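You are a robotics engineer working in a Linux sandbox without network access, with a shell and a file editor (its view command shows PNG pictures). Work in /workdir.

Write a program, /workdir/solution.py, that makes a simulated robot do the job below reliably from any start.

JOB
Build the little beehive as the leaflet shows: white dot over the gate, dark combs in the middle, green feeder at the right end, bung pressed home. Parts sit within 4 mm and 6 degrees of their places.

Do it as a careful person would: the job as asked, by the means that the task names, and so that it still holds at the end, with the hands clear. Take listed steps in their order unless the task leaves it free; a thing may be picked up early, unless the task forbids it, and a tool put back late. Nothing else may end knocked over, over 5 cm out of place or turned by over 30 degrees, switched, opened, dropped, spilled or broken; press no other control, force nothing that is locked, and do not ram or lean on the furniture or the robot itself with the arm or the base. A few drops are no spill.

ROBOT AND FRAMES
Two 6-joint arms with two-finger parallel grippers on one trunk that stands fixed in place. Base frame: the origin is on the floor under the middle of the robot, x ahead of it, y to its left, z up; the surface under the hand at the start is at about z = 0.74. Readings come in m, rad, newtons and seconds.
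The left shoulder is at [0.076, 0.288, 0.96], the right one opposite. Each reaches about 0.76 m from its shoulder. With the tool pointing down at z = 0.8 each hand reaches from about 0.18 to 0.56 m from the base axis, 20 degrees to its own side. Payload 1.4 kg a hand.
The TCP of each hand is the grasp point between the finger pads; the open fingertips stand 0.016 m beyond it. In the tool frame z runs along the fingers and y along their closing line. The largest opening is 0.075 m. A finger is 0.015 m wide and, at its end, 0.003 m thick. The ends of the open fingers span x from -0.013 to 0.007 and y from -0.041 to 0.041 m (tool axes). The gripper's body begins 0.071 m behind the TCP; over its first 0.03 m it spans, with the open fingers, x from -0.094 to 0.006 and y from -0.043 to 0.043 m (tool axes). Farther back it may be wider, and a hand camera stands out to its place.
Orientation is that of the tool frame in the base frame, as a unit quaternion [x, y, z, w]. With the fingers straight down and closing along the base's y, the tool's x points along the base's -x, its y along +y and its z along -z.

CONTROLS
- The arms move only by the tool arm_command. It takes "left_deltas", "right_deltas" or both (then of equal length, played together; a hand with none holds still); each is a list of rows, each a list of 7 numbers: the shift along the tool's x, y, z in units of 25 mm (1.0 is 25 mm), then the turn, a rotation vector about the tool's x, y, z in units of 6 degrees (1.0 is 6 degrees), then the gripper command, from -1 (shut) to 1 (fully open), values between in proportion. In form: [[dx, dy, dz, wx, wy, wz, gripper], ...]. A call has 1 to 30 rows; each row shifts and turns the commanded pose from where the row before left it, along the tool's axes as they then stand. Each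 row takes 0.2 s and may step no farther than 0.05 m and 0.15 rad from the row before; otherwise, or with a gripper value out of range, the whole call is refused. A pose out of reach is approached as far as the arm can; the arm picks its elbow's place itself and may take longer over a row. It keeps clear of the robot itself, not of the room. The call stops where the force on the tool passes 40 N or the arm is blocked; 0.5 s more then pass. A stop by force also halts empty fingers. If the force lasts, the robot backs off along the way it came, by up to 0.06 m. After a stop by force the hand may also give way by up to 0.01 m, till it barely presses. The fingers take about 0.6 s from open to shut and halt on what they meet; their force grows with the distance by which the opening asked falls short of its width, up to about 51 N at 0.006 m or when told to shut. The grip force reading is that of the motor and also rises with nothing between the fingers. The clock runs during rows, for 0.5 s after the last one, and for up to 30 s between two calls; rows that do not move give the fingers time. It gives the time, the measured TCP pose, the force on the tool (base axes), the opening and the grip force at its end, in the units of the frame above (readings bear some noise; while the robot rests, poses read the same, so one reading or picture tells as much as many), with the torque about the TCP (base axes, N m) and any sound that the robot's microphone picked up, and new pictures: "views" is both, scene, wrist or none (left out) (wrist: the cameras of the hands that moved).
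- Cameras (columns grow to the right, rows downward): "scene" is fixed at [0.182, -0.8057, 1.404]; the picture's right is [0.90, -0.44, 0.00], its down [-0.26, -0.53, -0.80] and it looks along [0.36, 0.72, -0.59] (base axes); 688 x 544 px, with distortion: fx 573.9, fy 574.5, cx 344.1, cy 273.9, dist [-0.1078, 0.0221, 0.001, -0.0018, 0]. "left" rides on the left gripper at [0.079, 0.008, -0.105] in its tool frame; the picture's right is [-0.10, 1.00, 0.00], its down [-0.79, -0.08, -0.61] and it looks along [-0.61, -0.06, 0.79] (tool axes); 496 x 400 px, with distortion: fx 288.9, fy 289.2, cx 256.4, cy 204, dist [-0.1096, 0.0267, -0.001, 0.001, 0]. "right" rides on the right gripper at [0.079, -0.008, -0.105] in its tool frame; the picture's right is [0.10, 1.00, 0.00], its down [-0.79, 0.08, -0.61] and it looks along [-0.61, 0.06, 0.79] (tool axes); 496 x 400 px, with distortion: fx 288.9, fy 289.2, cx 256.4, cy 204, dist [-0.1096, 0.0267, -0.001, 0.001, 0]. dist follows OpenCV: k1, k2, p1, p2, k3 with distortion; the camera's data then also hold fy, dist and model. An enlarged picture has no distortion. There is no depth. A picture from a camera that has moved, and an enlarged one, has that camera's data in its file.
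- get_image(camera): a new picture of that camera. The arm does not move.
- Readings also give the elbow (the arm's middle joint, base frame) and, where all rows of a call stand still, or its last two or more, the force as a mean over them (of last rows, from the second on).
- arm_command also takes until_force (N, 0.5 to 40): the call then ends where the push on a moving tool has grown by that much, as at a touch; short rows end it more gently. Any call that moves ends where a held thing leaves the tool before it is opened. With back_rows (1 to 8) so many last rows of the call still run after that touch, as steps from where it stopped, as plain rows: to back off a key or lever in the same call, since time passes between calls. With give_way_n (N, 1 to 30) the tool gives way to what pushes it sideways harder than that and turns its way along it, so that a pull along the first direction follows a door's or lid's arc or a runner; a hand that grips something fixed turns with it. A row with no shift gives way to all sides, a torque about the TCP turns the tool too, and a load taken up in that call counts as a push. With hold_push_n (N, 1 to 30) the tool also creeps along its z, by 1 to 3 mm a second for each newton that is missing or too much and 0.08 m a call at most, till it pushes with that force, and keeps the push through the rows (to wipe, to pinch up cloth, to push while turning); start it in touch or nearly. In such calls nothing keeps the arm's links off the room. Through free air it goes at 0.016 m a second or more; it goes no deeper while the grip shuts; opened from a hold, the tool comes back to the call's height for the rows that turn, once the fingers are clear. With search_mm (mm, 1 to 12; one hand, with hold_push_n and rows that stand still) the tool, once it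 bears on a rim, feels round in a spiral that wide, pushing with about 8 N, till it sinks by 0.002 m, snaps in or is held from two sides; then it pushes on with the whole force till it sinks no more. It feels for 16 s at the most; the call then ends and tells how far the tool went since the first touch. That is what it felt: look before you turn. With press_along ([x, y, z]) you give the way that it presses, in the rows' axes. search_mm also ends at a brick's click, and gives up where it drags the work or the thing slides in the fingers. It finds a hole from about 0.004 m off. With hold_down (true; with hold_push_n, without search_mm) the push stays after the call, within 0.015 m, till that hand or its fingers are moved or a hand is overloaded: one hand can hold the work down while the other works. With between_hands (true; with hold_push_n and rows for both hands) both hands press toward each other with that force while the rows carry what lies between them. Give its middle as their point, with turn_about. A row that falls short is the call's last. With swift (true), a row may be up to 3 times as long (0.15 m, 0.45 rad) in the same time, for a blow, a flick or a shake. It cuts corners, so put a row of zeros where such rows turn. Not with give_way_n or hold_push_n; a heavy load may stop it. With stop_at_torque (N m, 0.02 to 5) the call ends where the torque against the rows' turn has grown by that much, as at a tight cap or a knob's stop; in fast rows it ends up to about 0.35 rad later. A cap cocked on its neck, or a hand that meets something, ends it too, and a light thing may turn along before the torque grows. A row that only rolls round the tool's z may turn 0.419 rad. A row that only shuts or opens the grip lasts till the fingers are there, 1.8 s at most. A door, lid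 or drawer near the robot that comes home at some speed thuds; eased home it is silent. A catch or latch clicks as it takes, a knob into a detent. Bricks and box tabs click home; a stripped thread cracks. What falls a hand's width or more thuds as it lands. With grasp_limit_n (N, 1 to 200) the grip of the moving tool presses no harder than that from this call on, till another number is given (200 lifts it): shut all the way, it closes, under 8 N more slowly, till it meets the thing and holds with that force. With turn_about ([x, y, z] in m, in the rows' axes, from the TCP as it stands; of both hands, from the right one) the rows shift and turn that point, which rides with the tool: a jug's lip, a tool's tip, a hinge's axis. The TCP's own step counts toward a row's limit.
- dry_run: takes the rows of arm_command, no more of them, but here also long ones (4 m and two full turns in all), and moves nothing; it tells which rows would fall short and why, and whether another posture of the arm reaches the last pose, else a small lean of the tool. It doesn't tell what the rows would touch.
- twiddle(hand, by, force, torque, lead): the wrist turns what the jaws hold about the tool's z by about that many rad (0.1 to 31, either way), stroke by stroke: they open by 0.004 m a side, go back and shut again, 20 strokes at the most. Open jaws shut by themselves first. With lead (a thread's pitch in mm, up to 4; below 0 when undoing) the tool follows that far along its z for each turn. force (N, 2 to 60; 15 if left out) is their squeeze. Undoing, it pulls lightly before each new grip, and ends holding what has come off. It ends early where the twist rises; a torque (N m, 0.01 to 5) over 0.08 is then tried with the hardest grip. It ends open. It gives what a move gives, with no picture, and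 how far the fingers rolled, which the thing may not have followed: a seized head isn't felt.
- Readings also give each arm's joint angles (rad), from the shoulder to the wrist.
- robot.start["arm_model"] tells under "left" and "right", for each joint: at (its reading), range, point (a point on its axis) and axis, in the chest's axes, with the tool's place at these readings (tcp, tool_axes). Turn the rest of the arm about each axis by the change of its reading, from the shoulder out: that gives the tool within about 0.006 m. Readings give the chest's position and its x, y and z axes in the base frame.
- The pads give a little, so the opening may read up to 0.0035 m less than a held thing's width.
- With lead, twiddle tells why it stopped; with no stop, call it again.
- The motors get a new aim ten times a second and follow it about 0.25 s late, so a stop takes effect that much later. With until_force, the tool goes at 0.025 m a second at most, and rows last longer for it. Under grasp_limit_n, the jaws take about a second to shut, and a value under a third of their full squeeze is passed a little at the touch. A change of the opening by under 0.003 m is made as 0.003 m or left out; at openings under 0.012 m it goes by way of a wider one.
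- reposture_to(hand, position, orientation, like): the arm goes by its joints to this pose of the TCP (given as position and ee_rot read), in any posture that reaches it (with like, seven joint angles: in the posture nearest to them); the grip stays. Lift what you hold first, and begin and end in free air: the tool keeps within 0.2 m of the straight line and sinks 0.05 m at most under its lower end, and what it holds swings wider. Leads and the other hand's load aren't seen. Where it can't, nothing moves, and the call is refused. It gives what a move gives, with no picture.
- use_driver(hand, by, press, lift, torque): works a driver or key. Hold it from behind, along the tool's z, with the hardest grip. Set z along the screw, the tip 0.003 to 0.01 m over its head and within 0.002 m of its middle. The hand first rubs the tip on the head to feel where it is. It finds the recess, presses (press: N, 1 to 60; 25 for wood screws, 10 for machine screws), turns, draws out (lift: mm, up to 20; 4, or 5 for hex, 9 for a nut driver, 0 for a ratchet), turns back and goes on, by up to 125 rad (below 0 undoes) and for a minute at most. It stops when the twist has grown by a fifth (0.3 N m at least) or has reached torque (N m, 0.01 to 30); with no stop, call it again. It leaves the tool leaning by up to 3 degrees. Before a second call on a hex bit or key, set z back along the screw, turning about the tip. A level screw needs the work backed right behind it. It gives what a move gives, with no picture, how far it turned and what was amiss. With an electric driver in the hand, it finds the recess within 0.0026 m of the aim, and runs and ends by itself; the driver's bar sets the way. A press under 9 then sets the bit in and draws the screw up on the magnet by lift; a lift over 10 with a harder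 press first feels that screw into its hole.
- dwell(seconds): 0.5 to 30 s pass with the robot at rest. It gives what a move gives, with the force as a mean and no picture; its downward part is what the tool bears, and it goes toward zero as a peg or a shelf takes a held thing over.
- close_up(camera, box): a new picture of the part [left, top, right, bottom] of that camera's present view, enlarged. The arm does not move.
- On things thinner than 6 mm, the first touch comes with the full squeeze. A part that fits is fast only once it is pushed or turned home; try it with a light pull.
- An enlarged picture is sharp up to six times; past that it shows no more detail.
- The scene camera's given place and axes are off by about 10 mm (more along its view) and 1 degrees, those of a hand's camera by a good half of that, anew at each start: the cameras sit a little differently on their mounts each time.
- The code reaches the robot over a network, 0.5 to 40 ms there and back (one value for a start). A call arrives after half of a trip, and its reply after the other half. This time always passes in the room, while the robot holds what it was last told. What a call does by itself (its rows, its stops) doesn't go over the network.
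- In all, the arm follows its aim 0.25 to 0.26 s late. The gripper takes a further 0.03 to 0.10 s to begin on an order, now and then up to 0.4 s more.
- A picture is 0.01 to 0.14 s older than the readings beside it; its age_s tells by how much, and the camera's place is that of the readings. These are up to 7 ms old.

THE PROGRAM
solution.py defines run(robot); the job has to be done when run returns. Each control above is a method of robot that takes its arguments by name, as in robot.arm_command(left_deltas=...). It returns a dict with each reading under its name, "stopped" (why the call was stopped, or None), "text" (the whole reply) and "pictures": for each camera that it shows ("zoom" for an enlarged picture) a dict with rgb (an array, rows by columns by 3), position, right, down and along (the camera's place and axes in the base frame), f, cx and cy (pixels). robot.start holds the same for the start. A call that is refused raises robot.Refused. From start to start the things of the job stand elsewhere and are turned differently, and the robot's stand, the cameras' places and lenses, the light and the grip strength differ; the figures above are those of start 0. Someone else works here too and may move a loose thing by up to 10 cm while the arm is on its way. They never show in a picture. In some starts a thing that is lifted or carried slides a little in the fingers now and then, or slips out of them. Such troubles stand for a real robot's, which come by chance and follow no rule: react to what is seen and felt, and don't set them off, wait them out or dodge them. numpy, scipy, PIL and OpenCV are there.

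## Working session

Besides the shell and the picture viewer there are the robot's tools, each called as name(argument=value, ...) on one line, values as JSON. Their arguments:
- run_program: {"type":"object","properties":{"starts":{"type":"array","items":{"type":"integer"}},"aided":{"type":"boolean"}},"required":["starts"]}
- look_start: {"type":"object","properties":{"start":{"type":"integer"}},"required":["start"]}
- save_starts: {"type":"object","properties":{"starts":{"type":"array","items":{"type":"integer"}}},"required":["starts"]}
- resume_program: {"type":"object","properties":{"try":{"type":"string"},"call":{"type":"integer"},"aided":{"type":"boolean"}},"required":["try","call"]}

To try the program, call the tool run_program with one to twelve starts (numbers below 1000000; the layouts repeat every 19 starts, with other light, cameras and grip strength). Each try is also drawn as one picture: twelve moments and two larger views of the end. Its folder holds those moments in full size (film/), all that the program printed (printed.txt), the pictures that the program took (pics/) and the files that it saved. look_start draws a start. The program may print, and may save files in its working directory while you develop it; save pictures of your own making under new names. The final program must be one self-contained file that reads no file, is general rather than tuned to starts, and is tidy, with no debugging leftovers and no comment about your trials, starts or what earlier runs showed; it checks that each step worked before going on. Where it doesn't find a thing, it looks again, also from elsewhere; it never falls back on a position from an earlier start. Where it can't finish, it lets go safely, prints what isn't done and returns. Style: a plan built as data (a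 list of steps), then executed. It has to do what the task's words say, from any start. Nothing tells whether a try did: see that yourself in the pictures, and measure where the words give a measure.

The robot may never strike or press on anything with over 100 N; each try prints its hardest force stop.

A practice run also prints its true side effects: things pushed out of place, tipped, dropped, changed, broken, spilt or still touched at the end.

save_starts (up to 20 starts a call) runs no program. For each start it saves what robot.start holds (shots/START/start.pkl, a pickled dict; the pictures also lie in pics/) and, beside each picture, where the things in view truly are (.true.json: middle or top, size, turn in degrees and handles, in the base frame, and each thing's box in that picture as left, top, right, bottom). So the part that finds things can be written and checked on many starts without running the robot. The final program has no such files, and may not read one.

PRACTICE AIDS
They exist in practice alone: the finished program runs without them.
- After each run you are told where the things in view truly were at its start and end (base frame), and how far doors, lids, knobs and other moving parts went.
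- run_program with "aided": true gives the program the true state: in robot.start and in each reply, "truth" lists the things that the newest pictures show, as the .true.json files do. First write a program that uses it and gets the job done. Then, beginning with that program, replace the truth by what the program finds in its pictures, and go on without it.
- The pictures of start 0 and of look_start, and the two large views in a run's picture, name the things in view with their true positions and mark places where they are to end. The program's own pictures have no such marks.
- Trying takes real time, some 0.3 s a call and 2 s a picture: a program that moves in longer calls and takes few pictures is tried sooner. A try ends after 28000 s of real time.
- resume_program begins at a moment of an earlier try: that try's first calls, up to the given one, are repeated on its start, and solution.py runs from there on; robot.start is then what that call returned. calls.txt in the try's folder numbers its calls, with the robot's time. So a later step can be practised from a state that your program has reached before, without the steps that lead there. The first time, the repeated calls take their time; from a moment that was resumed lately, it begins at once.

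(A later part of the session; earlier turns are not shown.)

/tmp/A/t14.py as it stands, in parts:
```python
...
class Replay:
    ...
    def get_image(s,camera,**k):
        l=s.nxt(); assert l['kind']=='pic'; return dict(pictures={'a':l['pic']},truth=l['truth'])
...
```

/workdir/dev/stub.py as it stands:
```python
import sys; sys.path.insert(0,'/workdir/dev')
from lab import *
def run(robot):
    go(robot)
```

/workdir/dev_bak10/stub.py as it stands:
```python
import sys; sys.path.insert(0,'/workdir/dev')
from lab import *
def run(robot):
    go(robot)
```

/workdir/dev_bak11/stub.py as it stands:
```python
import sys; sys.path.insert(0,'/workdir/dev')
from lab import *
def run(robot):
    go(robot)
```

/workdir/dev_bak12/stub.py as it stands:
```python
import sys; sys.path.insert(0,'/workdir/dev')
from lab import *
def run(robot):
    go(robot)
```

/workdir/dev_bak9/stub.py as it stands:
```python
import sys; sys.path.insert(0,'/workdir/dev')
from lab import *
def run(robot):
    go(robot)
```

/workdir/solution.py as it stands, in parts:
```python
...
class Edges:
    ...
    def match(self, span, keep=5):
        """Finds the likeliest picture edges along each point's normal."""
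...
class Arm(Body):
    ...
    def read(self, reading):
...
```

View /tmp/s.png

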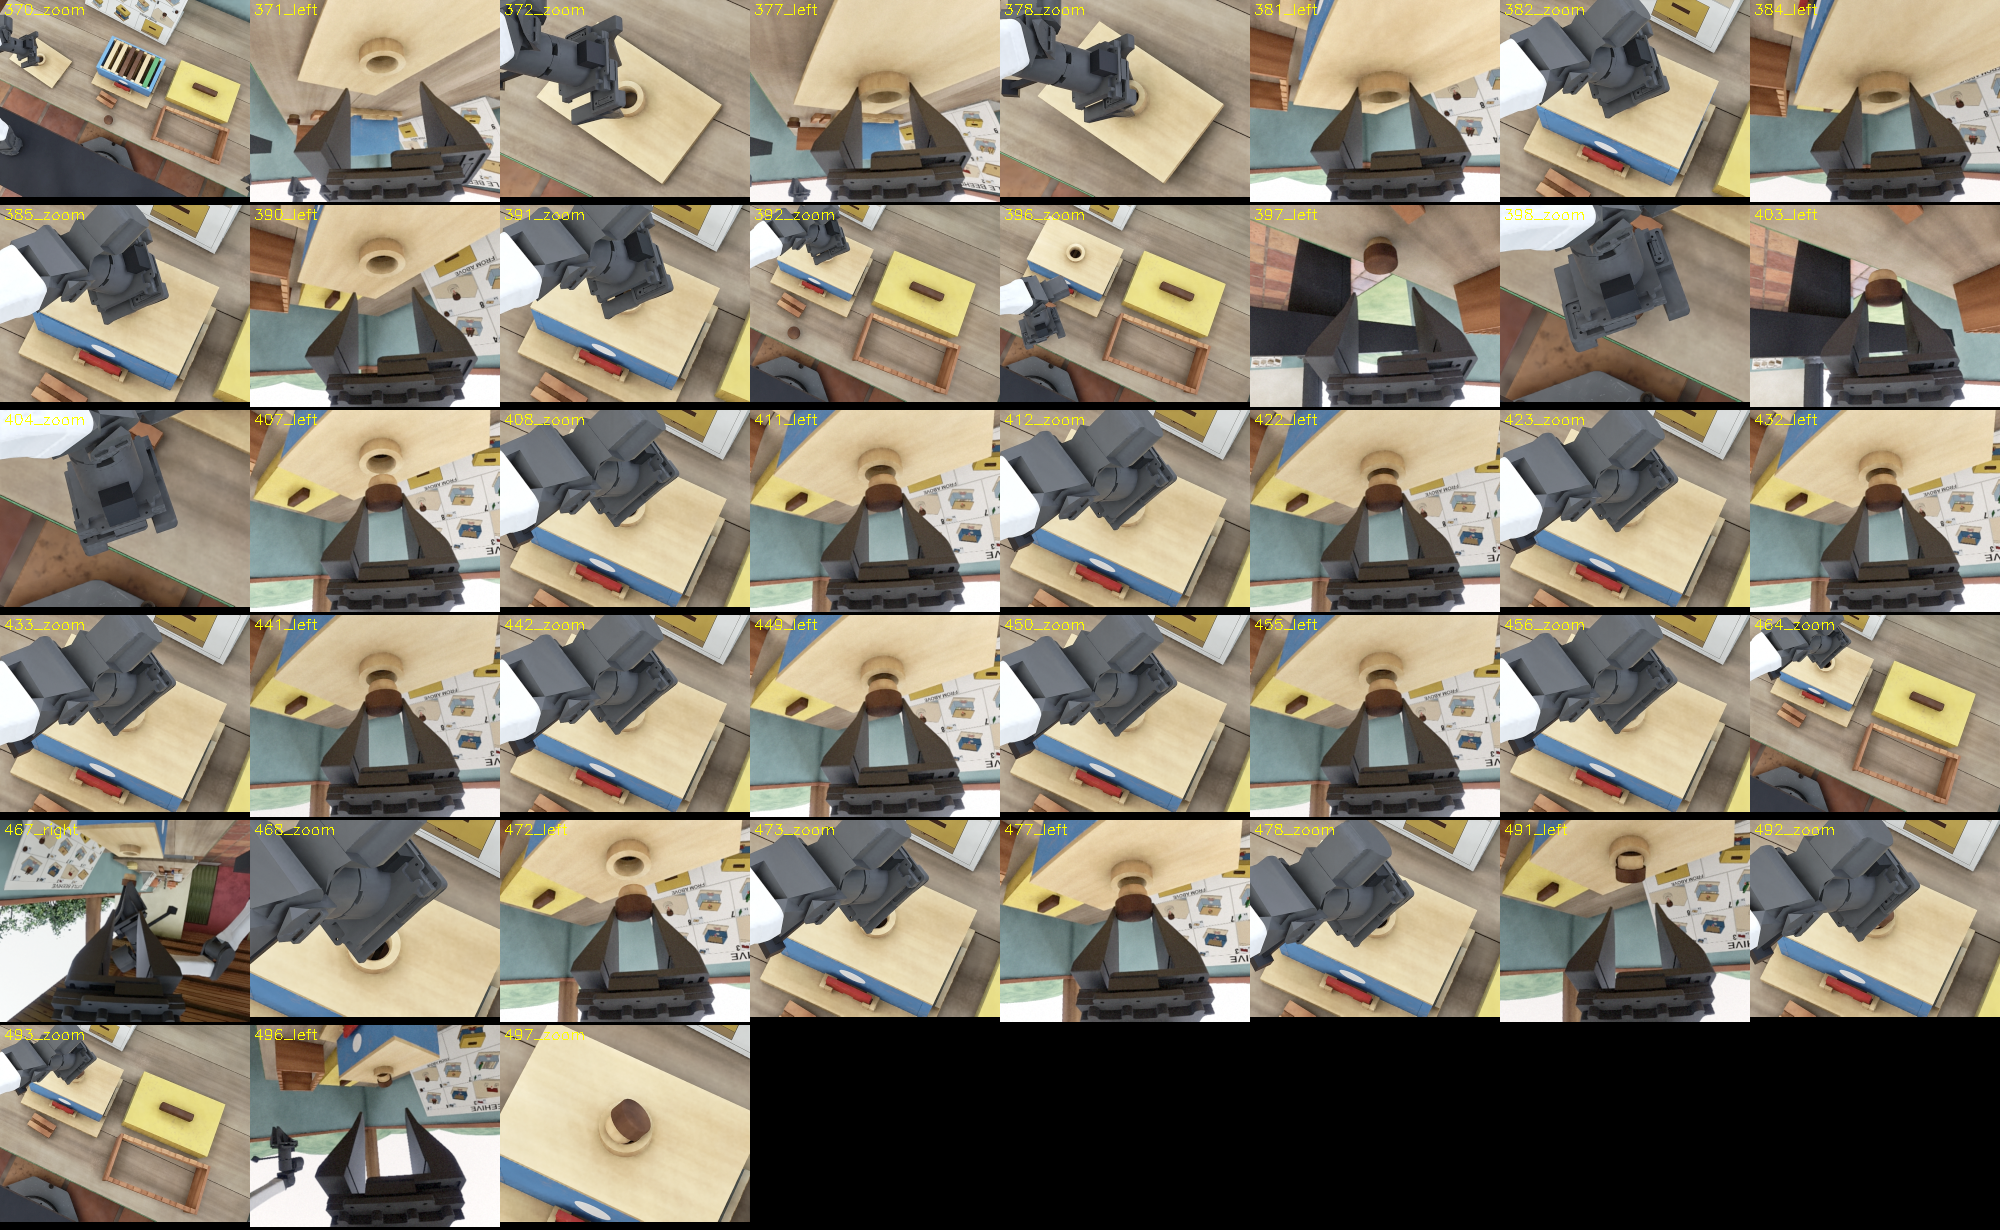

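```bash
cd /workdir/dev; cp ../solution.py cand2.py; python3 - <<'E'
import cv2,numpy as np
d='/workdir/runs/053_start5011/pics/'
T=[]
for i in (397,403,407,411,422,432,441,449,455,472,477,491):
    im=cv2.imread(d+f'{i}_left.png')[40:240,170:350]; im=cv2.resize(im,None,fx=1.8,fy=1.8,interpolation=cv2.INTER_CUBIC); im=(255*(im/255.)**.6).astype('uint8'); cv2.putText(im,str(i),(3,14),0,.5,(0,255,255),1); T.append(im)
cv2.imwrite('/tmp/s.png',np.vstack([np.hstack(T[:6]),np.hstack(T[6:])]))
E
cp stub.py ../solution.py
```

```text
(no output)
```

View /tmp/s.png

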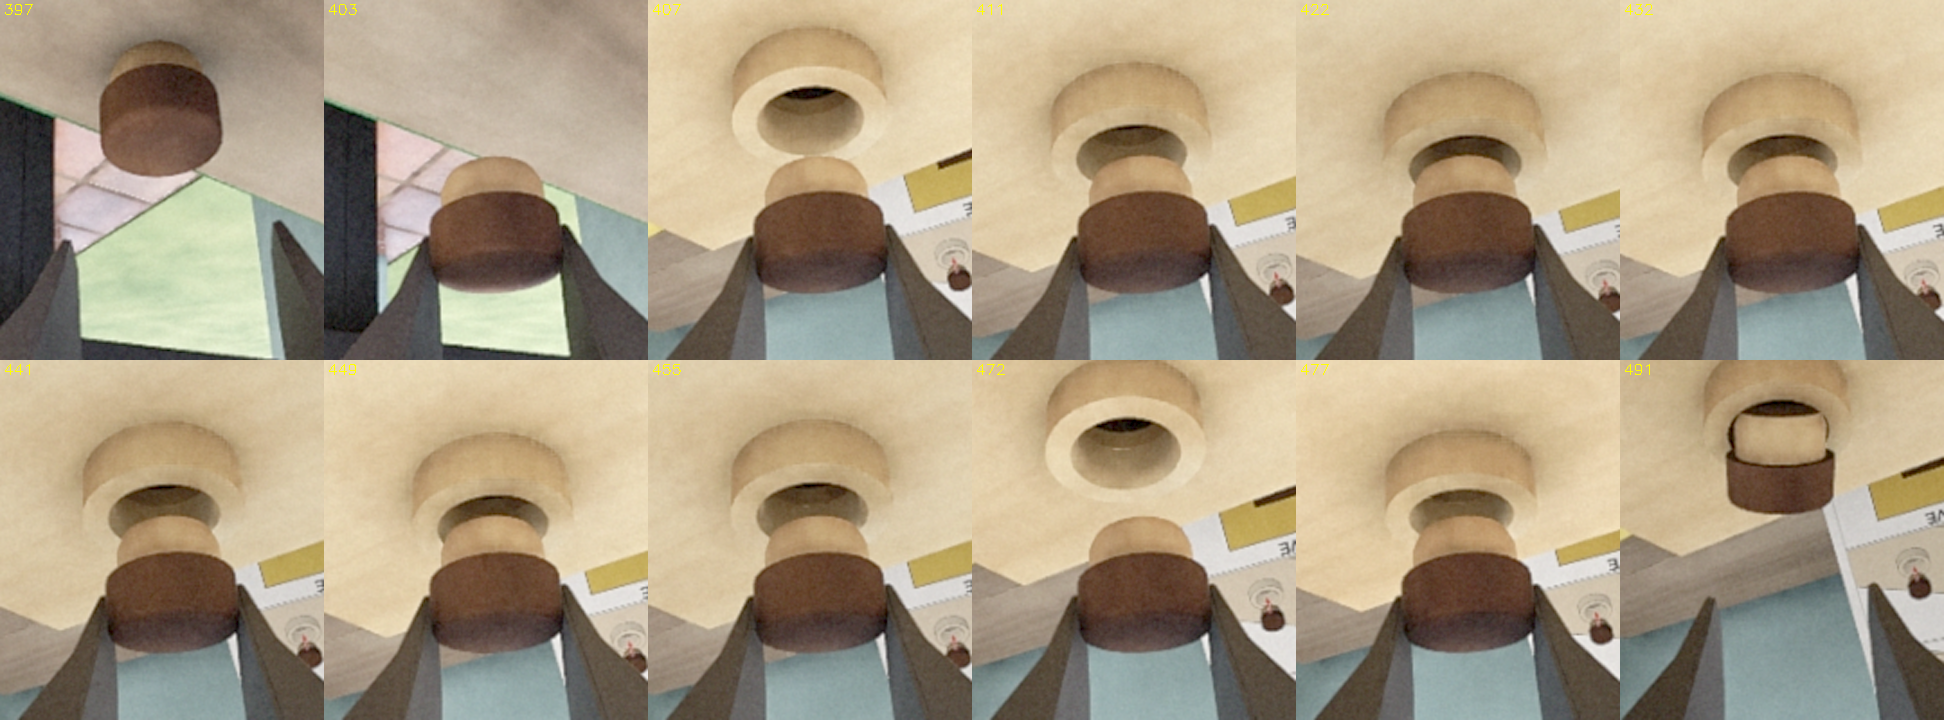

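run_program(starts=[5011], aided=true)

```text
start 5011: the program ran to its end; ended at 845 s after 446 calls; force stops 0; side effects: none; picture: runs/054_start5011/film.png
truly, at the start (base frame, m): hive floor middle [0.547, 0.054, 0.758], turned -86.0 degrees; entrance gate middle [0.374, 0.077, 0.765], turned -97.0 degrees; hive box middle [0.611, 0.351, 0.795], turned -92.0 degrees; foundation frame middle [0.371, -0.185, 0.797], turned -86.0 degrees; foundation frame middle [0.379, -0.308, 0.797], turned -86.0 degrees; comb frame middle [0.374, -0.226, 0.797], turned -86.0 degrees; comb frame middle [0.385, -0.39, 0.797], turned -86.0 degrees; foundation frame middle [0.382, -0.349, 0.797], turned -86.0 degrees; frame feeder middle [0.376, -0.267, 0.797], turned -86.0 degrees; crown board middle [0.41, 0.417, 0.752], turned 81.0 degrees; hive roof middle [0.571, -0.274, 0.785], turned -89.0 degrees; cork bung middle [0.299, 0.032, 0.755], turned -84.0 degrees; frame rack middle [0.378, -0.287, 0.789], turned -86.0 degrees; gate block middle [0.374, 0.077, 0.748], turned -97.0 degrees
truly, at the end (base frame, m): hive floor middle [0.515, 0.038, 0.758], turned -90.0 degrees; entrance gate middle [0.447, 0.038, 0.778], turned -90.0 degrees; hive box middle [0.531, 0.038, 0.813], turned -90.0 degrees; crown board middle [0.529, 0.037, 0.88], turned 90.0 degrees; hive roof middle [0.53, 0.038, 0.901], turned 91.0 degrees; cork bung middle [0.529, 0.037, 0.893], turned 19.0 degrees; frame rack middle [0.38, -0.287, 0.789], turned -86.0 degrees
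The beehive is built.
```

```bash
cd /workdir/dev; cat > probe.py <<'E'
import numpy as np
def run(robot):
    np.set_printoptions(precision=4,suppress=True,linewidth=200)
    s=robot.start
    for k in ('left_position','left_ee_rot','left_finger_gap','left_wrist_force'): print(k,s.get(k))
    r=robot.get_image(camera='left')
    for t in r['truth']:
        if t['name'] in('cork bung','crown board','hive box'): print({k:v for k,v in t.items() if k not in('box','boxes','handles')})
E
cp probe.py ../solution.py; sed -n 1,400p s7_cell.py
```

```text
from s6_plan import *  #dev
from scipy.optimize import linear_sum_assignment

# ---------------------------------------------------------------- knowing where things are

FLAT = spread((1, 1, 0.3), (0.05, 0.05, 1))
SCENE = spread((10, 10, 18), 1.2)
GLIMPSED = spread((9, 9, 6), (1, 1, 5))
TABLE_TOP = np.pad(pixels((0.3, -0.45), (0.9, 0.6), 0.05).reshape(-1, 2), ((0, 0), (0, 1))) + TABLE_Z * UP
FRAMES, FRAME_COUNTS = ("comb", "feeder", "foundation"), (2, 1, 3)
TOP_BAR = np.c_[np.zeros(9), np.linspace(-0.048, 0.048, 9), np.full(9, 0.0972)]
DOT = np.insert(np.r_[circle(0.011, 8)[1:], [(0, 0)]] + (0, 0.0654), 1, -0.0735, axis=1)
HALF_TURN = flat(0, 0, 0, math.pi)
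SURE = 4.0
FIXTURES = ("rack", "gate block", "leaflet")


class Cell:
    """The robot with all that it knows of the table."""

    def __init__(self, robot):
        self.robot, self.belief, self.kinds = robot, Belief(), make_kinds()
        self.parts, self.lost, self.heard = [], [], ""
        self.arms = {hand: Arm(hand, robot, self.belief, self.on_reply) for hand in HANDS}
        self.scene = Body("scene", None, camera_pose(robot.start["pictures"]["scene"]))
        self.belief.reset(self.scene, SCENE)
        self.overview = View(robot.start["pictures"]["scene"], self.scene)
        table = [block((250, 1150), (-650, 800), (600, 1000 * TABLE_Z), TABLE)]
        stand = [block((-100, 170), (-420, 420), (800, 925), BLACK), block((-90, 0), (-45, 45), (900, 1700), BLACK)]
        wall = [block((-300, 1200), (-800, -635), (0, 1150), ANY)]
        self.room = [Body("room", Shape(solids, 0.5), np.eye(4)) for solids in (table, stand, wall)]
        self.planner = Planner(self.arms, self.room, self.parts)
        self.watch(TABLE_TOP)
        for name in ("box", "roof", "leaflet", "rack", "floor", "crown board", "gate block", "bung"):
            self.expect(name, place=(*MIDDLE, TABLE_Z))
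        for x in RACK_SLOTS:
            self.expect("frame", self.part("rack"), (x / 1000, 0, 0.009))
        self.expect("gate", self.part("gate block"), (0, 0, 0.006))

    def watch(self, points):
        """Has idle arms wait where they leave these points in sight."""
        self.parks = {hand: self.planner.parking(arm, self.scene.T[:3, 3], points) for hand, arm in self.arms.items()}

    def on_reply(self, reply):
        self.heard += str(reply.get("heard") or "")
        for arm in self.arms.values():
            arm.read(reply)

    def note(self, *words):  #dev
        pass  #dev

    def part(self, name):
        return next(part for part in self.parts + self.lost if part.name == name)

    def group(self, part):
        """A part and all that rides on it."""
        return [part] + [other for other in self.parts + self.lost if part in other.line()[1:]]

    def doubt(self, part, cov):
        self.belief.fade(part, np.ones(6), cov)

    def robot_bodies(self):
        return [body for arm in self.arms.values() for body in arm.bodies()]

    def bodies(self):
        return self.parts + self.room[:1] + self.robot_bodies()

    def travel(self, arm, T, slide=False):
        q, margin = arm.joints_for(T)
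        if margin < -0.02:
            raise Mishap("out of reach")
        arm.follow(self.planner.path(arm, np.clip(q, LOW + 0.02, HIGH - 0.02), slide), learn=not slide)

    def park(self, arm):
        if not arm.held and np.abs(arm.q - self.parks[arm.side]).max() > 0.15:
            arm.follow(self.planner.path(arm, self.parks[arm.side]))

    # ------------------------------------------------------------ looking

    def picture(self, camera, box=None):
        reply = self.robot.get_image(camera=camera) if box is None else self.robot.close_up(camera=camera, box=box)
        return next(iter(reply["pictures"].values()))

    def hand_view(self, arm):
        return View(self.picture(arm.side), arm.camera)

    def scene_view(self, parts, border=0.0):
        """The scene camera's picture, enlarged round these parts."""
        around = np.vstack([apply(part.T, part.shape.corners) for part in parts])
        uv, size = self.overview.project(np.r_[around - border, around + border])[0], self.overview.size
        half = size / 2 * np.clip(((np.ptp(uv, axis=0) + 16) / size).max(), 0.17, 1.0)
        middle = np.clip((uv.min(0) + uv.max(0)) / 2, half, size - half)
        return View(self.picture("scene", [int(k) for k in np.r_[middle - half, middle + half]]), self.scene)

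    def fit(self, views, shown=None, span=56):
        """Corrects what is known by these views; tells how well each part fits, leaving out those that do not."""
        shown = list(self.parts if shown is None else shown)
        while shown:
            fit = self.belief.fit(views, shown, self.bodies(), span)
            rated = {part: fit.quality(part) for part in shown}
            bad = [part for part, (share, count, _) in rated.items()
                   if count >= 14 and share < 0.36 and fit.quality(part, creases=True)[0] < 0.55]
            self.note("fit", fit, views, rated, bad)  #dev
            if not bad:
                self.belief.absorb(fit)
                break
            fit.undo()
            shown = [part for part in shown if part not in bad]
        for part in shown:
            if part.name == "frame":
                self.weigh_colours(part, views)
            elif part.sureness < 3 * SURE:
                self.weigh_sides(part, views)
        return {part: rated[part][2] for part in shown}

    def glance(self, view, part, points, normal):
        """How plainly a view shows these points on a face of a part, and their tones."""
        P, eye = apply(part.T, points), view.camera.T[:3, 3]
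        rays, (uv, z) = unit(P - eye), view.project(P)
        seen = view.inside(uv) & (z > 0.02) & (cast(eye, rays, self.bodies())[0] > np.linalg.norm(P - eye, axis=1) - 0.003)
        return seen * np.clip(-5 * rays @ part.T[:3, :3] @ normal - 0.5, 0, 1), tones(sample(view.soft, uv[None])[0])

    def weigh_colours(self, frame, views):
        """Gathers what the colour of a frame's top bar tells of its sort."""
        for view in views:
            plain, tone = self.glance(view, frame, TOP_BAR, UP)
            dark, green = suits(tone, DARK), suits(tone, GREEN)
            frame.votes += np.array([dark, green, suits(tone, PINE) * (1 - dark) * (1 - green)]) @ plain
        frame.sureness = np.ptp(np.sort(frame.votes)[1:]) / 2

    def support(self, part, view):
        """How well a view bears out the way round that a part stands: by the box's dot, or by the floor's edges."""
        if part.name == "box":
            plain, tone = self.glance(view, part, DOT, (0, -1, 0))
            return plain @ (2 * suits(tone, WHITE) - suits(tone, BLUE))
        edges = Edges(view, part, self.bodies(), 4.0, 1500)
        if not edges.count:
            return 0.0
        edges.match(4)
        found = np.minimum(1.0, 2 * (edges.score * (np.abs(edges.place) < 1.8)).max(1))
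        return 0.07 * (found - 0.45)[edges.lit].sum()

    def weigh_sides(self, part, views):
        """Compares a part's looks with those that it would have half a turn round, and keeps the likelier way."""
        ways, support = [part.local, part.local @ HALF_TURN], np.zeros(2)
        for k, part.local in enumerate(ways):
            support[k] = sum(self.support(part, view) for view in views)
        part.sureness += support[0] - support[1]
        self.note("sides", part.name, support, part.sureness)  #dev
        part.local = ways[int(part.sureness < 0)]
        if part.sureness < 0:
            self.belief.fade(part, np.array([-1, -1, 1, -1, -1, 1]), 0.0)
            part.sureness *= -1

    @staticmethod
    def in_hand(arm, mm, deg):
        """The doubt about a held part's pose that comes from its shifting and turning between the fingers."""
        A = adjoint(inv(arm.held.local))
        return A @ spread(mm, deg) @ A.T

    def best_of(self, part, guesses, cov, views):
        """Fits a part from each first guess and leaves it where it fits best, but never in the place of another.

        Tells the share and the number of its edge points that were found there.
        """
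        group, tried = self.group(part), []
        taken = np.array([apply(other.T, other.shape.centre) for other in self.parts + self.room if other not in group + part.line()])
        for part.local in guesses:
            scratch = Belief()
            scratch.reset(part, cov)
            fit = scratch.fit(views, group, group + [body for body in self.bodies() if body not in group])
            share, count, _ = fit.quality(creases=True)
            share *= np.linalg.norm(taken - apply(part.T, part.shape.centre), axis=1).min() > 0.011
            tried.append(((share * count + 2) / (count + 6), share * count, part.local))
        share, found, part.local = max(tried, key=lambda each: each[0] * (each[1] + 2))
        self.note("best of", part.name, np.array([each[0] for each in tried]) * 10, round(found), twist(guesses[0], part.local))  #dev
        return share, found

    def lies_flat(self, part):
        """Whether a part is sure to lie on the bare table; one that fell may have landed on something."""
        return part.parent is None and not (part.fallen and spacing(part.T, part.shape, self.planner.others(part)) < 0.01)

    def slack(self, part):
        """How far a part may have shifted unnoticed."""
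        if isinstance(part.parent, Arm):
            return self.in_hand(part.parent, (10, 2, 10), (3, 7, 3))
        return spread((12, 12, 0.3), (0.05, 0.05, 6)) if self.lies_flat(part) else spread((9, 9, 6), (4, 4, 6))

    def round_about(self, part):
        """A part's pose, and those a step or two aside of it or of its last seat; a gate may also hang by one end."""
        if isinstance(part.parent, Arm):
            return [part.local]
        seat = next((local for parent, local in part.haunts[::-1] if parent and parent is part.parent), part.local)
        steps = [(x, 0, 0.002) for x in (-0.018, -0.009, 0.009, 0.018)] + [(0, y, 0.002) for y in (-0.009, 0.009)]
        hanging = [seat @ pose((0, 0, 0.009), ry(tilt)) for tilt in (-0.26, 0.26) if part.name == "gate"]
        return [part.local] + [seat @ pose(step) for step in steps] + hanging

    def has_shifted(self, part, views, swivels=()):
        """Moves a part to where it fits clearly better, if there is such a place near by."""
        start = part.local
        guesses = self.round_about(part) + [pose(R=ry(math.radians(angle))) @ start for angle in swivels]
        share_here, found_here = self.best_of(part, [start], 1e-3 * self.slack(part), views)
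        share, found = self.best_of(part, guesses, self.slack(part), views)
        if share > max(share_here + 0.08, 0.55 * (gap(start, part.local)[1] > 0.2)) and found > 1.15 * found_here + 2:
            return True
        part.local = start
        return False

    def doubt_brushed(self, part):
        """Doubts the places of the things that a heavy or fallen part is so close to that it may have pushed them."""
        if part.kind.weight > 2 or part.fallen:
            for other in self.planner.others(part):
                if other.name in FIXTURES and distances(apply(part.T, part.kind.skin), [other]).min() < 0.012:
                    self.doubt(other, 9 * FLAT)

    def look(self, arm, *focus):
        """Looks with a hand and, enlarged round the parts in focus, with the scene camera."""
        views = [self.hand_view(arm), self.scene_view(focus)]
        if arm.held:
            self.doubt(arm.held, self.in_hand(arm, 0.7, 0.7))
        self.doubt_brushed(focus[0])
        fitting = self.fit(views)
        stacks = {part.line()[-1] for part in focus if part.parent in self.parts and fitting.get(part, 0.0) < 0.35}
        for base in stacks:
            self.doubt(base, 0.5 * self.slack(base))
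        fitting, before = self.fit(views) if stacks else fitting, {part: part.local for part in focus}
        suspects = [part for part in focus if fitting.get(part, 0.0) < (0.75 if part.troubled else 0.45)]
        sandwiched = [part for part in suspects if part.parent in fitting and len(self.group(part)) > 1]
        astray = [part for part in suspects if part not in [*fitting, *sandwiched] or self.has_shifted(part, views)]
        if not astray:
            return
        for part in astray:
            if part is arm.held and part not in fitting:
                self.has_shifted(part, views, (-14, 14, -28, 28, -42, 42))
            self.doubt(part, self.slack(part) * (0.1 if part in fitting or part is arm.held else 1.0))
        fitting = self.fit(views, [part for part in self.parts if part in astray or part in fitting])
        for part in astray:
            if part not in fitting:
                part.local = before[part]
                raise Astray([each for each in part.line() if each in self.parts and each not in fitting][-1])

    def inspect(self, part):
        """Has the free hands look from aside at a part that gave trouble."""
        part.troubled = True
        self.doubt(part, 0.1 * self.slack(part))
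        for arm in self.arms.values():
            if not arm.held:
                self.park(self.arms[OTHER[arm.side]])
                with contextlib.suppress(Mishap):
                    self.travel(arm, self.planner.vantage(arm, part))
                self.look(arm, part)
                self.park(arm)

    # ------------------------------------------------------------ searching

    def expect(self, name, parent=None, place=(0, 0, 0)):
        """Adds a part that is still to be found."""
        part = Part(name, self.kinds[name], pose(place))
        part.parent, part.near = parent, (MIDDLE, REACH)
        self.lost.append(part)
        self.belief.reset(part, spread((1.5, 1.5, 0.5), (0.5, 0.5, 1)))
        return part

    def lose(self, part):
        """Counts a part, with all that rides on it, as not where it was."""
        if part.parent not in self.arms.values():
            part.haunts.append((part.parent, part.local))
        part.attach(None)
        part.near, group = (part.T[:2, 3], np.full(2, 0.25)), self.group(part)
        self.lost += [each for each in group if each not in self.lost]
        self.parts[:] = [each for each in self.parts if each not in group]
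        part.sureness = np.inf if np.isinf(part.sureness) else 0.0

    def glimpsed(self, part, camera):
        """The doubt about a part that stands on a line of sight, at a height that is as unsure as the camera is."""
        ray = apply(inv(part.T), camera.T[:3, 3]) - part.shape.centre
        along = np.diag([0.0, 0, 0, 1, 1, 0])
        along[:3, 2] = ray / ray[2]
        J = along @ self.belief.sway(camera, part.T)
        return GLIMPSED + J @ self.belief.P @ J.T

    def plant(self, part, camera):
        """Stands a part on the table; where it seemed to hover or lean, the camera is mostly to blame."""
        seen, level = inv(camera.T) @ part.T, flat(*part.T[:2, 3], TABLE_Z, yaw_of(part.T))
        self.belief.lean(self.belief.sway(camera, part.T)[2:5], twist(part.T, level)[2:5], GLIMPSED[2:5, 2:5])
        eye, middle = camera.T[:3, 3], apply(camera.T @ seen, part.shape.centre)
        middle += (eye - middle) * (TABLE_Z + part.shape.centre[2] - middle[2]) / (eye - middle)[2]
        part.T = flat(*middle, yaw_of(camera.T @ seen)) @ pose(-part.shape.centre)

    @staticmethod
    def leaning(part, eye):
        """The poses in which a part that seems to lie flat would lean on something."""
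        middle, poses = pose(part.shape.centre), []
        for tilt, heading in itertools.product((0.12, 0.3), np.radians(range(0, 360, 45))):
            T = part.T @ middle @ pose(R=rz(heading) @ ry(tilt) @ rz(-heading)) @ inv(middle)
            ray = eye - T[:3, 3]
            poses.append(shifted(T, ray / ray[2] * (TABLE_Z - apply(T, part.shape.corners)[:, 2].min())))
        return poses

    def spot(self, part, colours):
        """Seeks a lost part in one view, where it has been and where its colours are; its edges must fit too."""
        group, last = self.group(part), part.T
        colours.explain(self.parts)
        options = [(parent, local) for parent, local in part.haunts[:-3:-1] if parent not in self.lost]
        options += [(None, T) for _, T in colours.candidates(group, pose(TABLE_Z * UP), part.kind.turns, *part.near)]
        for part.parent, part.local in options:
            score, seen = colours.score(group)
            self.note("candidate", part, score, seen)  #dev
            if part.parent is None and (score < 0.2 or seen < 0.45):
                continue
            view = self.scene_view(group, 0.012) if colours.view.camera is self.scene else colours.view
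            level, ways = self.lies_flat(part), [part.local] + [part.local @ HALF_TURN] * (part.sureness < SURE)
            if not level:
                ways += self.round_about(part)[1:] if part.parent else self.leaning(part, view.camera.T[:3, 3])
            share, _ = self.best_of(part, ways, self.glimpsed(part, view.camera) if level else spread(7, 6), [view])
            self.note("tried", part, colours.score(group)[0], share)  #dev
            if share > 0.45 and colours.score(group)[0] + share > (0.8 if part.name == "leaflet" or part.parent else 1.1):
                if level:
                    self.plant(part, view.camera)
                self.belief.reset(part, spread((100, 100, 0.3), (0.05, 0.05, 10)) if level else spread(4 if part.parent else 8, 3))
                self.lost[:] = [each for each in self.lost if each not in group]
                self.parts += group
                self.fit([view], group, 14)
                return
        part.parent, part.local = None, last

    def name_frames(self):
        """Shares out the names among the frames in the rack by the colours that they have shown."""
        frames, sorts = [part for part in self.parts if part.name == "frame"], np.repeat(range(3), FRAME_COUNTS)
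        shares = np.array([frame.votes / (frame.votes.sum() + 2) for frame in frames])
        for frame, sort in zip(frames, sorts[linear_sum_assignment(shares[:, sorts], maximize=True)[1]]):
            frame.name, frame.kind, frame.sureness = FRAMES[sort], self.kinds[FRAMES[sort]], np.inf
            frame.shape = frame.kind.shape
        self.note("frames", *[f"{frame.name[:3]}{frame.votes.round()}" for frame in frames])  #dev

    def study(self, view):
        """Corrects what is known by a view, and seeks the lost parts in it."""
        self.fit([view])
        colours, tried = None, []
        while roots := [part for part in self.lost if part.parent is None and part not in tried]:
            if colours is None or gap(colours.stance, view.camera.T)[1] > 0.008:
                colours, tried = Colours(view, self.robot_bodies() + self.room[1:2]), []
            tried.append(roots[0])
            self.spot(roots[0], colours)

    def look_out(self, hand, azimuth, reach, lean):
        """Takes a hand high over the table and studies what it sees from there."""
        arm, azimuth = self.arms[hand], SIDE[hand] * math.radians(azimuth)
        at = shoulder(hand) + [reach * math.cos(azimuth), reach * math.sin(azimuth), 0.03]
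        self.park(self.arms[OTHER[hand]])
        self.travel(arm, pose(at, tool_axes(1.3 * azimuth, math.radians(lean))))
        self.study(self.hand_view(arm))

    def survey(self):
        """Checks from above that the things on the table stand where they did; seeks and tells those that do not."""
        things = [part for part in self.parts if part.name != "leaflet"]
        fitting = self.fit([self.scene_view(things)], span=14)
        strays = [part for part in things if part.parent is None and part.alarms < 3
                  and np.median([fitting.get(each, 0.0) for each in self.group(part)]) < 0.25]
        for part in strays:
            self.note("stray", part.name)  #dev
            part.alarms += 1
            self.lose(part)
        if strays:
            self.study(View(self.picture("scene"), self.scene))
        return strays

    def unknown(self):
        return self.lost + [part for part in self.parts if part.sureness < SURE]

    def search(self):
        """Looks from above and then from ever more places, till all parts are found and known for sure.

        A fixture that holds nothing is done without; the arms still keep clear of where it was seen.
        """
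        if not self.unknown():
            return
        for arm in self.arms.values():
            self.park(arm)
        self.study(View(self.picture("scene"), self.scene))
        places = [(hand, azimuth, reach, lean) for hand in HANDS for azimuth in (35, 10, -20, -45)
                  for reach, lean in ((0.38, 20), (0.28, 0)) if not self.arms[hand].held]

        def aside(hand, azimuth, reach, lean):
            aim = shoulder(hand) + (reach + 0.03 + 0.007 * lean) * rz(SIDE[hand] * math.radians(azimuth))[:, 0]
            return np.linalg.norm(aim[:2] - self.unknown()[0].line()[-1].T[:2, 3])

        while self.unknown() and places:
            places.sort(key=lambda place: aside(*place))
            with contextlib.suppress(Mishap):
                self.look_out(*places.pop(0))
        for part in [part for part in self.lost if part.name in FIXTURES and len(self.group(part)) == 1]:
            self.lost.remove(part)
            if part.haunts:
                self.parts.append(part)

    def calibrate(self):
        """Learns how far off the cameras and arms are, doubting anew what was learnt while few things were known."""
        self.doubt(self.scene, SCENE)
        for part in self.parts:
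```

resume_program(try="053_start5011", call=372, aided=true)

```text
start 5011: the program ran to its end; ended at 708 s after 1 calls; force stops 0; side effects: hv bung is still touched; picture: runs/055_start5011/film.png
truly, at the start (base frame, m): hive floor middle [0.547, 0.054, 0.758], turned -86.0 degrees; entrance gate middle [0.374, 0.077, 0.765], turned -97.0 degrees; hive box middle [0.611, 0.351, 0.795], turned -92.0 degrees; foundation frame middle [0.371, -0.185, 0.797], turned -86.0 degrees; foundation frame middle [0.379, -0.308, 0.797], turned -86.0 degrees; comb frame middle [0.374, -0.226, 0.797], turned -86.0 degrees; comb frame middle [0.385, -0.39, 0.797], turned -86.0 degrees; foundation frame middle [0.382, -0.349, 0.797], turned -86.0 degrees; frame feeder middle [0.376, -0.267, 0.797], turned -86.0 degrees; crown board middle [0.41, 0.417, 0.752], turned 81.0 degrees; hive roof middle [0.571, -0.274, 0.785], turned -89.0 degrees; cork bung middle [0.299, 0.032, 0.755], turned -84.0 degrees; frame rack middle [0.378, -0.287, 0.789], turned -86.0 degrees; gate block middle [0.374, 0.077, 0.748], turned -97.0 degrees
truly, at the end (base frame, m): hive floor middle [0.513, 0.037, 0.758], turned -90.0 degrees; entrance gate middle [0.446, 0.038, 0.778], turned -90.0 degrees; hive box middle [0.531, 0.038, 0.813], turned -90.0 degrees; comb frame middle [0.532, 0.021, 0.817], turned -90.0 degrees; crown board middle [0.531, 0.038, 0.88], turned 89.0 degrees; hive roof middle [0.571, -0.274, 0.785], turned -89.0 degrees; cork bung middle [0.528, 0.04, 0.92], turned 22.0 degrees; gate block middle [0.374, 0.077, 0.748], turned -97.0 degrees; frame rack middle [0.38, -0.287, 0.789], turned -86.0 degrees; leaflet middle [0.819, 0.15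, 0.873], turned -94.0 degrees
left_position [0.5248, 0.0397, 0.9396]
left_ee_rot [0.236, 0.927, -0.084, 0.28]
left_finger_gap 0.0361
left_wrist_force [-0.4, 0.9, -0.2]
{'name': 'hive box', 'centre': [0.531, 0.038, 0.813], 'size': [0.236, 0.146, 0.11], 'yaw': -90.0, 'tilt': 0, 'foot_top_z': [0.758, 0.868]}
{'name': 'crown board', 'centre': [0.531, 0.038, 0.88], 'size': [0.236, 0.146, 0.024], 'yaw': 89.0, 'tilt': 0, 'foot_top_z': [0.868, 0.892]}
{'name': 'cork bung', 'centre': [0.528, 0.04, 0.92], 'size': [0.038, 0.038, 0.03], 'yaw': 22.0, 'tilt': 1, 'foot_top_z': [0.905, 0.936]}
```

```bash
cd /workdir/dev; cp cand2.py ../solution.py; cat > /tmp/bung.py <<'E'
import glob,re,numpy as np
for d in sorted(glob.glob('/workdir/runs/0[45]*')):
    try: L=open(d+'/log.txt',errors='ignore').read().split('\n')
    except: continue
    cur=None; o=[]
    for l in L:
        m=re.match(r'\[(\d+) (\d+)s \d+\] (\S+) ?(.*)',l)
        if not m: continue
        n,t,tag,rest=m.groups()
        if tag=='ROUTE':
            cur=rest[:4]
            if cur=='bung': o.append('|'+re.sub(r'\[[^]]*\]|\([^)]*\)| [\d.]+$','',rest.split(') ',1)[1]).strip())
        elif cur=='bung':
            if tag=='aimed': e=rest.split('| err')[1].strip(); o.append('a'+re.sub(r'\s+',' ',e))
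            if tag=='dipped': o.append('d')
            if tag=='stirred': o.append('S')
            if tag=='MISHAP': o.append('!'+rest[:30])
    if o: print(d.split('/')[-1][:3],d.split('start')[-1],' '.join(o)[:200])
E
python3 /tmp/bung.py | tail -70
```

```text
042 2111 |l35> a[ 0.3 -0.8 0. ] t2 d
042 2113 |l45> a[-1.3 0.8 0.3] t1 d d
042 2115 |l54> a[-0.2 0.4 -0.3] t1 d
042 2117 |r54> a[0.7 1.8 1.2] t1 d d
042 2122 |r35> a[-0.2 0.4 -0.4] t1 d
042 2125 |l62> a[-0.7 0.5 -0. ] t1 d
043 2117 |r54> a[0.7 0.7 0.5] t2 d
043 2126 |r54> a[ 0.3 -1.1 0.7] t3 d
043 2127 |r45> !the bung is not where it was |r70> a[ 0.1 -2.8 1.1] t2 d d
043 2128 |l54> a[-1.3 0.1 0.2] t1 d
043 2129 |l45> a[-0.2 -1.4 -0.3] t1 d
043 2130 |l35> a[ 0.1 -0.7 -0.4] t2 a[-0. -0.7 -0.3] t2 d
044 2126 |r54> a[ 0.9 -2.1 0.7] t3 d d
045 2131 |r45> a[-0.1 -0. -0.8] t1 d
045 2133 |l54> a[-0.1 -1. 1.2] t4 d d
045 2134 |l54> a[-0.6 0.3 -0. ] t1 d
045 2136 |r54> a[-0.3 -0.3 0.4] t1 d
046 2132 |l45> a[-0.5 0.3 -0.1] t0 d
049 2137 |l45> a[-1.4 -1.5 0.4] t1 d
049 2138 |l54> a[ 0.4 0.3 -1. ] t3 d d
049 2139 |l35> a[ 0.7 0.1 -0.9] t1 d
049 2140 |l45> a[-0.6 0.1 -0.3] t2 a[-0.5 0.3 -0.6] t2 d d
049 2141 |r35> a[-0.2 -1.9 -1.1] t0 d d
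049 2142 |l35> a[-0.7 0.1 -0.3] t1 d
049 2143 |l35> a[0.2 0.4 0.4] t2 d
049 2144 |l62> a[-2.1 -1.9 0.5] t2 d d !stopped in row 14 (left hand):
054 5011 |l35> a[-0.8 -1.5 -0.7] t1 d d
```

```bash
cd /workdir/dev; cp probe.py ../solution.py; grep -n "def bung_shape" -A12 s2_shape.py; grep -n "def crown_shape" -A14 s2_shape.py; sed -n 150,345p s4_arm.py
```

```text
141:def bung_shape():
142-    return Shape([prism(2, (0, 14), circle(16)[:-1], CORK), prism(2, (14, 30), circle(19)[:-1], DARK)], 0.001)
143-
144-
145-def gate_shape():
146-    return Shape([block((-35, 35), (-4, 4), (10, 38), RED)] + mirrored([block((12, 35), (-4, 4), (0, 10), RED)], 0), 0.001)
147-
148-
149-def holder_shape():
150-    return Shape([block((-40, 40), (-22, 22), (0, 6), TEAK)] + mirrored([block((-40, 40), (5.5, 22), (6, 16), TEAK)], 1))
151-
152-
153-def rack_shape():
131:def crown_shape():
132-    outer, inner = circle(26.2), circle(18)
133-    collar = [prism(2, (8, 24), [outer[k], outer[k + 1], inner[k + 1], inner[k]], PINE) for k in range(24)]
134-    return Shape([block((-118, 118), (-73, 73), (0, 8), PINE), prism(2, (7, 8.1), inner[:-1], ANY)] + collar)
135-
136-
137-def roof_shape():
138-    return Shape([block((-130.3, 130.3), (-85.3, 85.3), (0.2, 64.8), YELLOW), block((-48.7, 48.7), (-10.2, 10.2), (64, 89.7), DARK)])
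139-
140-
141-def bung_shape():
142-    return Shape([prism(2, (0, 14), circle(16)[:-1], CORK), prism(2, (14, 30), circle(19)[:-1], DARK)], 0.001)
143-
144-
145-def gate_shape():
        self.belief.reset(self.camera, cov)
        self.belief.absorb(self.belief.fit([view], self.fingers, self.fingers, 12))
        self.belief.fade(self.camera, np.ones(6), spread(0.4, 0.05))
        self.camera.shape = camera_shape(given, self.camera.local)

    def base(self):
        at = pose(shoulder(self.side))
        return at @ nudge(self.error[6:12]) @ inv(at)

    def pose_at(self, q):
        return self.base() @ fk(self.side, q + self.error[:6] + self.flex) @ nudge(self.error[12:])

    def joints_for(self, T):
        return ik(self.side, inv(self.base()) @ T @ inv(nudge(self.error[12:])), self.error[:6] + self.flex)

    def joints_at(self, q):
        """Points on the joints from the shoulder to the wrist."""
        return apply(self.base(), chain(self.side, q + self.error[:6])[1][..., 1:5, :])

    def link(self):
        turn = np.kron(np.eye(2), self.local[:3, :3].T)
        return np.hstack([turn @ jacobian(self.side, self.q + self.error[:6]),
                          adjoint(inv(self.local) @ pose(shoulder(self.side))), np.eye(6)])

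    def correct(self, change, found):
        self.error = self.error + change
        if found is not None:
            self.error[12:] = 0
            self.error[12:] = twist(self.pose_at(self.q), found)
        self.local = self.pose_at(self.q)

    def read(self, reading):
        side, before = self.side, self.q
        q = joints_of(side, reading[side + "_joint angles"])
        weight = np.array([7.0, 7, 7, 1, 1, 1])
        J, miss = jacobian(side, q) * weight[:, None], miss_of(fk(side, q), read_pose(reading, side)) * weight
        self.q = q + np.linalg.solve(J.T @ J + np.eye(6), J.T @ miss)
        self.gap = reading[side + "_finger_gap"]
        moved = np.linalg.norm(self.q - before)
        if moved > 0.002:
            self.servo.pass_by(self.q - before)
            keep = math.exp(-moved / 0.6)
            self.error[12:] *= keep
            self.unsettle((1 - keep ** 2) * spread(1.0, 0.2) + spread(0.2, 0.04), keep)
        self.flex = -FLEX * self.effort(self.q, self.servo.x[Servo.LOAD] * UP)
        self.local = self.pose_at(self.q)
        for finger, sign in zip(self.fingers, (-1, 1)):
            finger.local = pose((0, sign * self.gap / 2, 0))
        points, across = self.joints_at(self.q), rz(self.q[0])[:, 1]
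        for limb, a, b in zip(self.limbs, points, points[1:]):
            limb.local = pose(a, np.c_[np.cross(across, unit(b - a)), across, unit(b - a)])

    def effort(self, q, force):
        """How far the aim must lead each joint to put a force on what the hand holds."""
        T, points, axes = chain(self.side, q + self.error[:6])
        middle = T[:3, 3] if self.held is None else apply(T @ self.held.local, self.held.shape.centre)
        return np.cross(axes, middle - points) @ force / STIFFNESS

    def bodies(self):
        return [self, self.camera] + self.fingers + self.limbs

    def unsettle(self, cov, keep=1.0):
        """Adds to the doubt about where the hand is just now."""
        full = np.zeros((18, 18))
        full[12:, 12:] = cov
        self.belief.fade(self, np.r_[np.ones(12), np.full(6, keep)], full)

    def send(self, aims):
        """Plays joint aims as rows. An arm that sags far under its load counts as blocked in a call's last row; that is no mishap."""
        fingers = np.clip(2 * self.opening / OPEN - 1, -1, 1)
        while aims:
            rows = []
            while aims and len(rows) < 30:
                step, there = self.servo.step(aims[0])
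                rows.append(np.r_[step[:3] / 0.025, step[3:] / math.radians(6), fingers].tolist())
                aims = aims[1:] if there else aims
            reply = self.robot.arm_command(**{self.side + "_deltas": rows})
            self.on_reply(reply)
            stop = reply["stopped"] or ""
            self.sagged = f"row {len(rows)} " in stop and "blocked;" in stop
            if stop or "out of reach" in reply["text"]:
                self.servo.restart(self.q)
            if stop and not self.sagged:
                raise Mishap(stop)

    def led(self, q, push=0.0):
        """The aim that brings the joints to these readings, and then presses down with so many newtons."""
        lever = self.effort(q, UP)
        return np.clip(q + self.servo.terms(q, lever) @ self.servo.x - push * lever, LOW + 0.012, HIGH - 0.012)

    def learn(self, aim, sense, free=False):
        """Learns from the joints that were drawn to where they are, in this sense, by this aim."""
        if min(aim[2], self.q[2]) > BEND + 0.2 and not self.sagged:
            self.servo.sense = sense
            self.servo.learn(aim, self.q, self.effort(self.q, UP), sense != 0, free)
            self.servo.nis > 30 and getattr(self.robot, 'say', print)('NIS', self.side, round(self.servo.nis))  #dev
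            self.servo.sense = np.zeros(6)

    def arrive(self, aims, q):
        """Plays aims that lead to these joint readings, waits, and takes the strain off; tells the aim at rest."""
        self.servo.sense = np.zeros(6)
        rest = self.led(q)
        self.send(aims + [aims[-1], aims[-1], (aims[-1] + rest) / 2, rest])
        return rest

    def ahead_of(self, path, push=0.0):
        """The aims for a path of joint readings, ahead of each joint by its friction."""
        aims = []
        for q, last in zip(path, [self.q, *path]):
            self.servo.sense = np.clip(self.servo.sense + (q - last) / 0.002, -1, 1)
            aims.append(self.led(q, push))
        return aims

    def follow(self, path, learn=True, free=True):
        """Goes through joint readings, one a row."""
        aims = self.ahead_of(path)
        sense = np.trunc(1.1 * self.servo.sense) * (np.abs(path - self.q).max(0) > 0.004)
        self.arrive(aims, path[-1])
        if learn:
            self.learn(aims[-1], sense, free)

    def glide(self, goal, step=0.012, learn=True):
        """Goes straight to a pose."""
        length, angle = gap(self.T, goal)
        n = int(max(length, angle / 3) / step) + 2
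        q, margin = self.joints_for(np.array([blend(self.T, goal, (k + 1) / n) for k in range(n)]))
        if margin.min() < -0.06:
            raise Mishap("out of reach")
        self.follow(q, learn, free=False)

    def motions(self, offset):
        """How each joint moves a pose that rides on the hand."""
        J = jacobian(self.side, self.q + self.error[:6])
        J[:3] += np.cross(J[3:].T, self.T[:3, :3] @ offset[:3, 3]).T
        return J

    def settle(self, goal, within, offset=np.eye(4), tries=8, hover=0.0):
        """Brings a pose that rides on the hand to the goal, moving no more joints than is worth it.

        With `hover` it stays that far above, on the arc along which the shoulder alone will dip it to the goal.
        """
        within = np.r_[np.array(within[:3]) / 1000, np.radians(within[3:])]
        axes = np.kron(np.eye(2), rz(-yaw_of(goal)) if goal[2, 2] > 0.9 else rz(-self.q[0] + self.q[5])) / within[:, None]
        more = np.zeros(6)
        if self.joints_for(shifted(goal, hover * UP) @ inv(offset))[1] < -0.03:
            raise Mishap("out of reach")
        for left in range(tries, -1, -1):
            J, before, shear = self.motions(offset), self.q, np.eye(6)
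            if hover:
                shear[:, 2] = np.where(np.arange(6) == 2, 1.0, -J[:, 1] / J[2, 1])
            miss = axes @ (shear @ miss_of(self.T @ offset, goal) + np.r_[hover * UP, 0, 0, 0])
            if np.abs(miss).max() < 1 or not left:
                return np.abs(miss).max()
            A = (axes @ shear @ J) * CHOICES[:, None]
            steps = np.linalg.solve(A.transpose(0, 2, 1) @ A + 400 * np.eye(6), (miss @ A)[..., None])
            cost = ((miss - (A @ steps)[..., 0]) ** 2).sum(1) + ((A * LANDING) ** 2).sum((1, 2)) + 0.02 * CHOICES.sum(1)
            step = np.clip(steps[1 + cost[1:].argmin(), :, 0], -0.1, 0.1)
            sense = self.servo.sense = np.sign(np.round(step, 6))
            aim = self.led(before + step)
            rest = self.arrive([(aim + self.servo.aim()) / 2, aim], before + step)
            moved = self.q - before
            slid = (np.abs(moved) > 0.004) & (moved * sense <= 0)
            stuck = (moved * sense < 0.3 * np.abs(step)) & ~slid
            self.learn(np.where(slid, rest, aim), np.where(slid, np.sign(moved), sense * ~stuck))
            more = stuck * np.minimum(0.5 * (np.abs(step) + more) + 1.3 * LANDING, MOST_URGE / 2)
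            self.servo.urge(more * sense)

    def ease_to(self, aim, step=0.025, back=False):
        last = self.servo.aim()
        way = list(np.linspace(last, aim, int(np.abs(aim - last).max() / step) + 3)[1:]) + [aim]
        self.send(way + (way[::-1] + [last] if back else []))

    def dip(self, q, offset, depth):
        """Lowers a pose that rides on the hand by the shoulder alone; friction holds the other joints."""
        self.servo.sense = np.eye(6)[1]
        self.ease_to(self.led(q - depth / self.motions(offset)[2, 1] * self.servo.sense), 0.015)

    def stir(self, T, offset):
        """Presses down lightly while a pose that rides on the hand circles round this one and twists to and fro."""
        t = np.linspace(0, 2 * math.pi, 21)
        sizes = np.minimum(np.minimum(t, t[::-1]), 1.0)[:, None] * (0.0055, 0.0055, 0, 0.045)
        way = [T @ flat(*each) @ inv(offset) for each in sizes * np.c_[np.cos(2 * t), np.sin(2 * t), t, np.sin(3 * t)]]
        aims = self.ahead_of(self.joints_for(np.array(way))[0], 2.2)
        self.send(aims + [aims[-1]] * 2)

    def press(self, force, q):
        """Presses down on what the hand bears on at these joint readings."""
        self.servo.sense = np.clip(-force * self.effort(q, UP) / 0.004, -1, 1)
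        self.ease_to(self.led(q, force * (1 + FLEX)))

    def push(self, force, q):
        """Presses like that for a moment only."""
        self.servo.sense = np.clip(-force * self.effort(q, UP) / 0.004, -1, 1)
        aim = self.led(q, force * (1 + FLEX))
        self.ease_to(aim, max(0.04, np.abs(aim - self.servo.aim()).max() / 9), back=True)
```

resume_program(try="053_start5011", call=376, aided=true)

```text
start 5011: the program ran to its end; ended at 714 s after 1 calls; force stops 0; side effects: hv bung is still touched; picture: runs/056_start5011/film.png
truly, at the start (base frame, m): hive floor middle [0.547, 0.054, 0.758], turned -86.0 degrees; entrance gate middle [0.374, 0.077, 0.765], turned -97.0 degrees; hive box middle [0.611, 0.351, 0.795], turned -92.0 degrees; foundation frame middle [0.371, -0.185, 0.797], turned -86.0 degrees; foundation frame middle [0.379, -0.308, 0.797], turned -86.0 degrees; comb frame middle [0.374, -0.226, 0.797], turned -86.0 degrees; comb frame middle [0.385, -0.39, 0.797], turned -86.0 degrees; foundation frame middle [0.382, -0.349, 0.797], turned -86.0 degrees; frame feeder middle [0.376, -0.267, 0.797], turned -86.0 degrees; crown board middle [0.41, 0.417, 0.752], turned 81.0 degrees; hive roof middle [0.571, -0.274, 0.785], turned -89.0 degrees; cork bung middle [0.299, 0.032, 0.755], turned -84.0 degrees; frame rack middle [0.378, -0.287, 0.789], turned -86.0 degrees; gate block middle [0.374, 0.077, 0.748], turned -97.0 degrees
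truly, at the end (base frame, m): hive floor middle [0.513, 0.037, 0.758], turned -90.0 degrees; entrance gate middle [0.446, 0.038, 0.778], turned -90.0 degrees; hive box middle [0.531, 0.038, 0.813], turned -90.0 degrees; crown board middle [0.531, 0.038, 0.88], turned 89.0 degrees; hive roof middle [0.571, -0.274, 0.785], turned -89.0 degrees; cork bung middle [0.525, 0.039, 0.907], turned 21.0 degrees; gate block middle [0.374, 0.077, 0.748], turned -97.0 degrees; frame rack middle [0.38, -0.287, 0.789], turned -86.0 degrees; leaflet middle [0.819, 0.15, 0.873], turned -94.0 degrees
left_position [0.5219, 0.0398, 0.9246]
left_ee_rot [0.237, 0.931, -0.085, 0.265]
left_finger_gap 0.0361
left_wrist_force [-5.2, 3.4, 3.8]
{'name': 'hive box', 'centre': [0.531, 0.038, 0.813], 'size': [0.236, 0.146, 0.11], 'yaw': -90.0, 'tilt': 0, 'foot_top_z': [0.758, 0.868]}
{'name': 'crown board', 'centre': [0.531, 0.038, 0.88], 'size': [0.236, 0.146, 0.024], 'yaw': 89.0, 'tilt': 0, 'foot_top_z': [0.868, 0.892]}
{'name': 'cork bung', 'centre': [0.525, 0.039, 0.907], 'size': [0.038, 0.038, 0.03], 'yaw': 21.0, 'tilt': 3, 'foot_top_z': [0.89, 0.923]}
```

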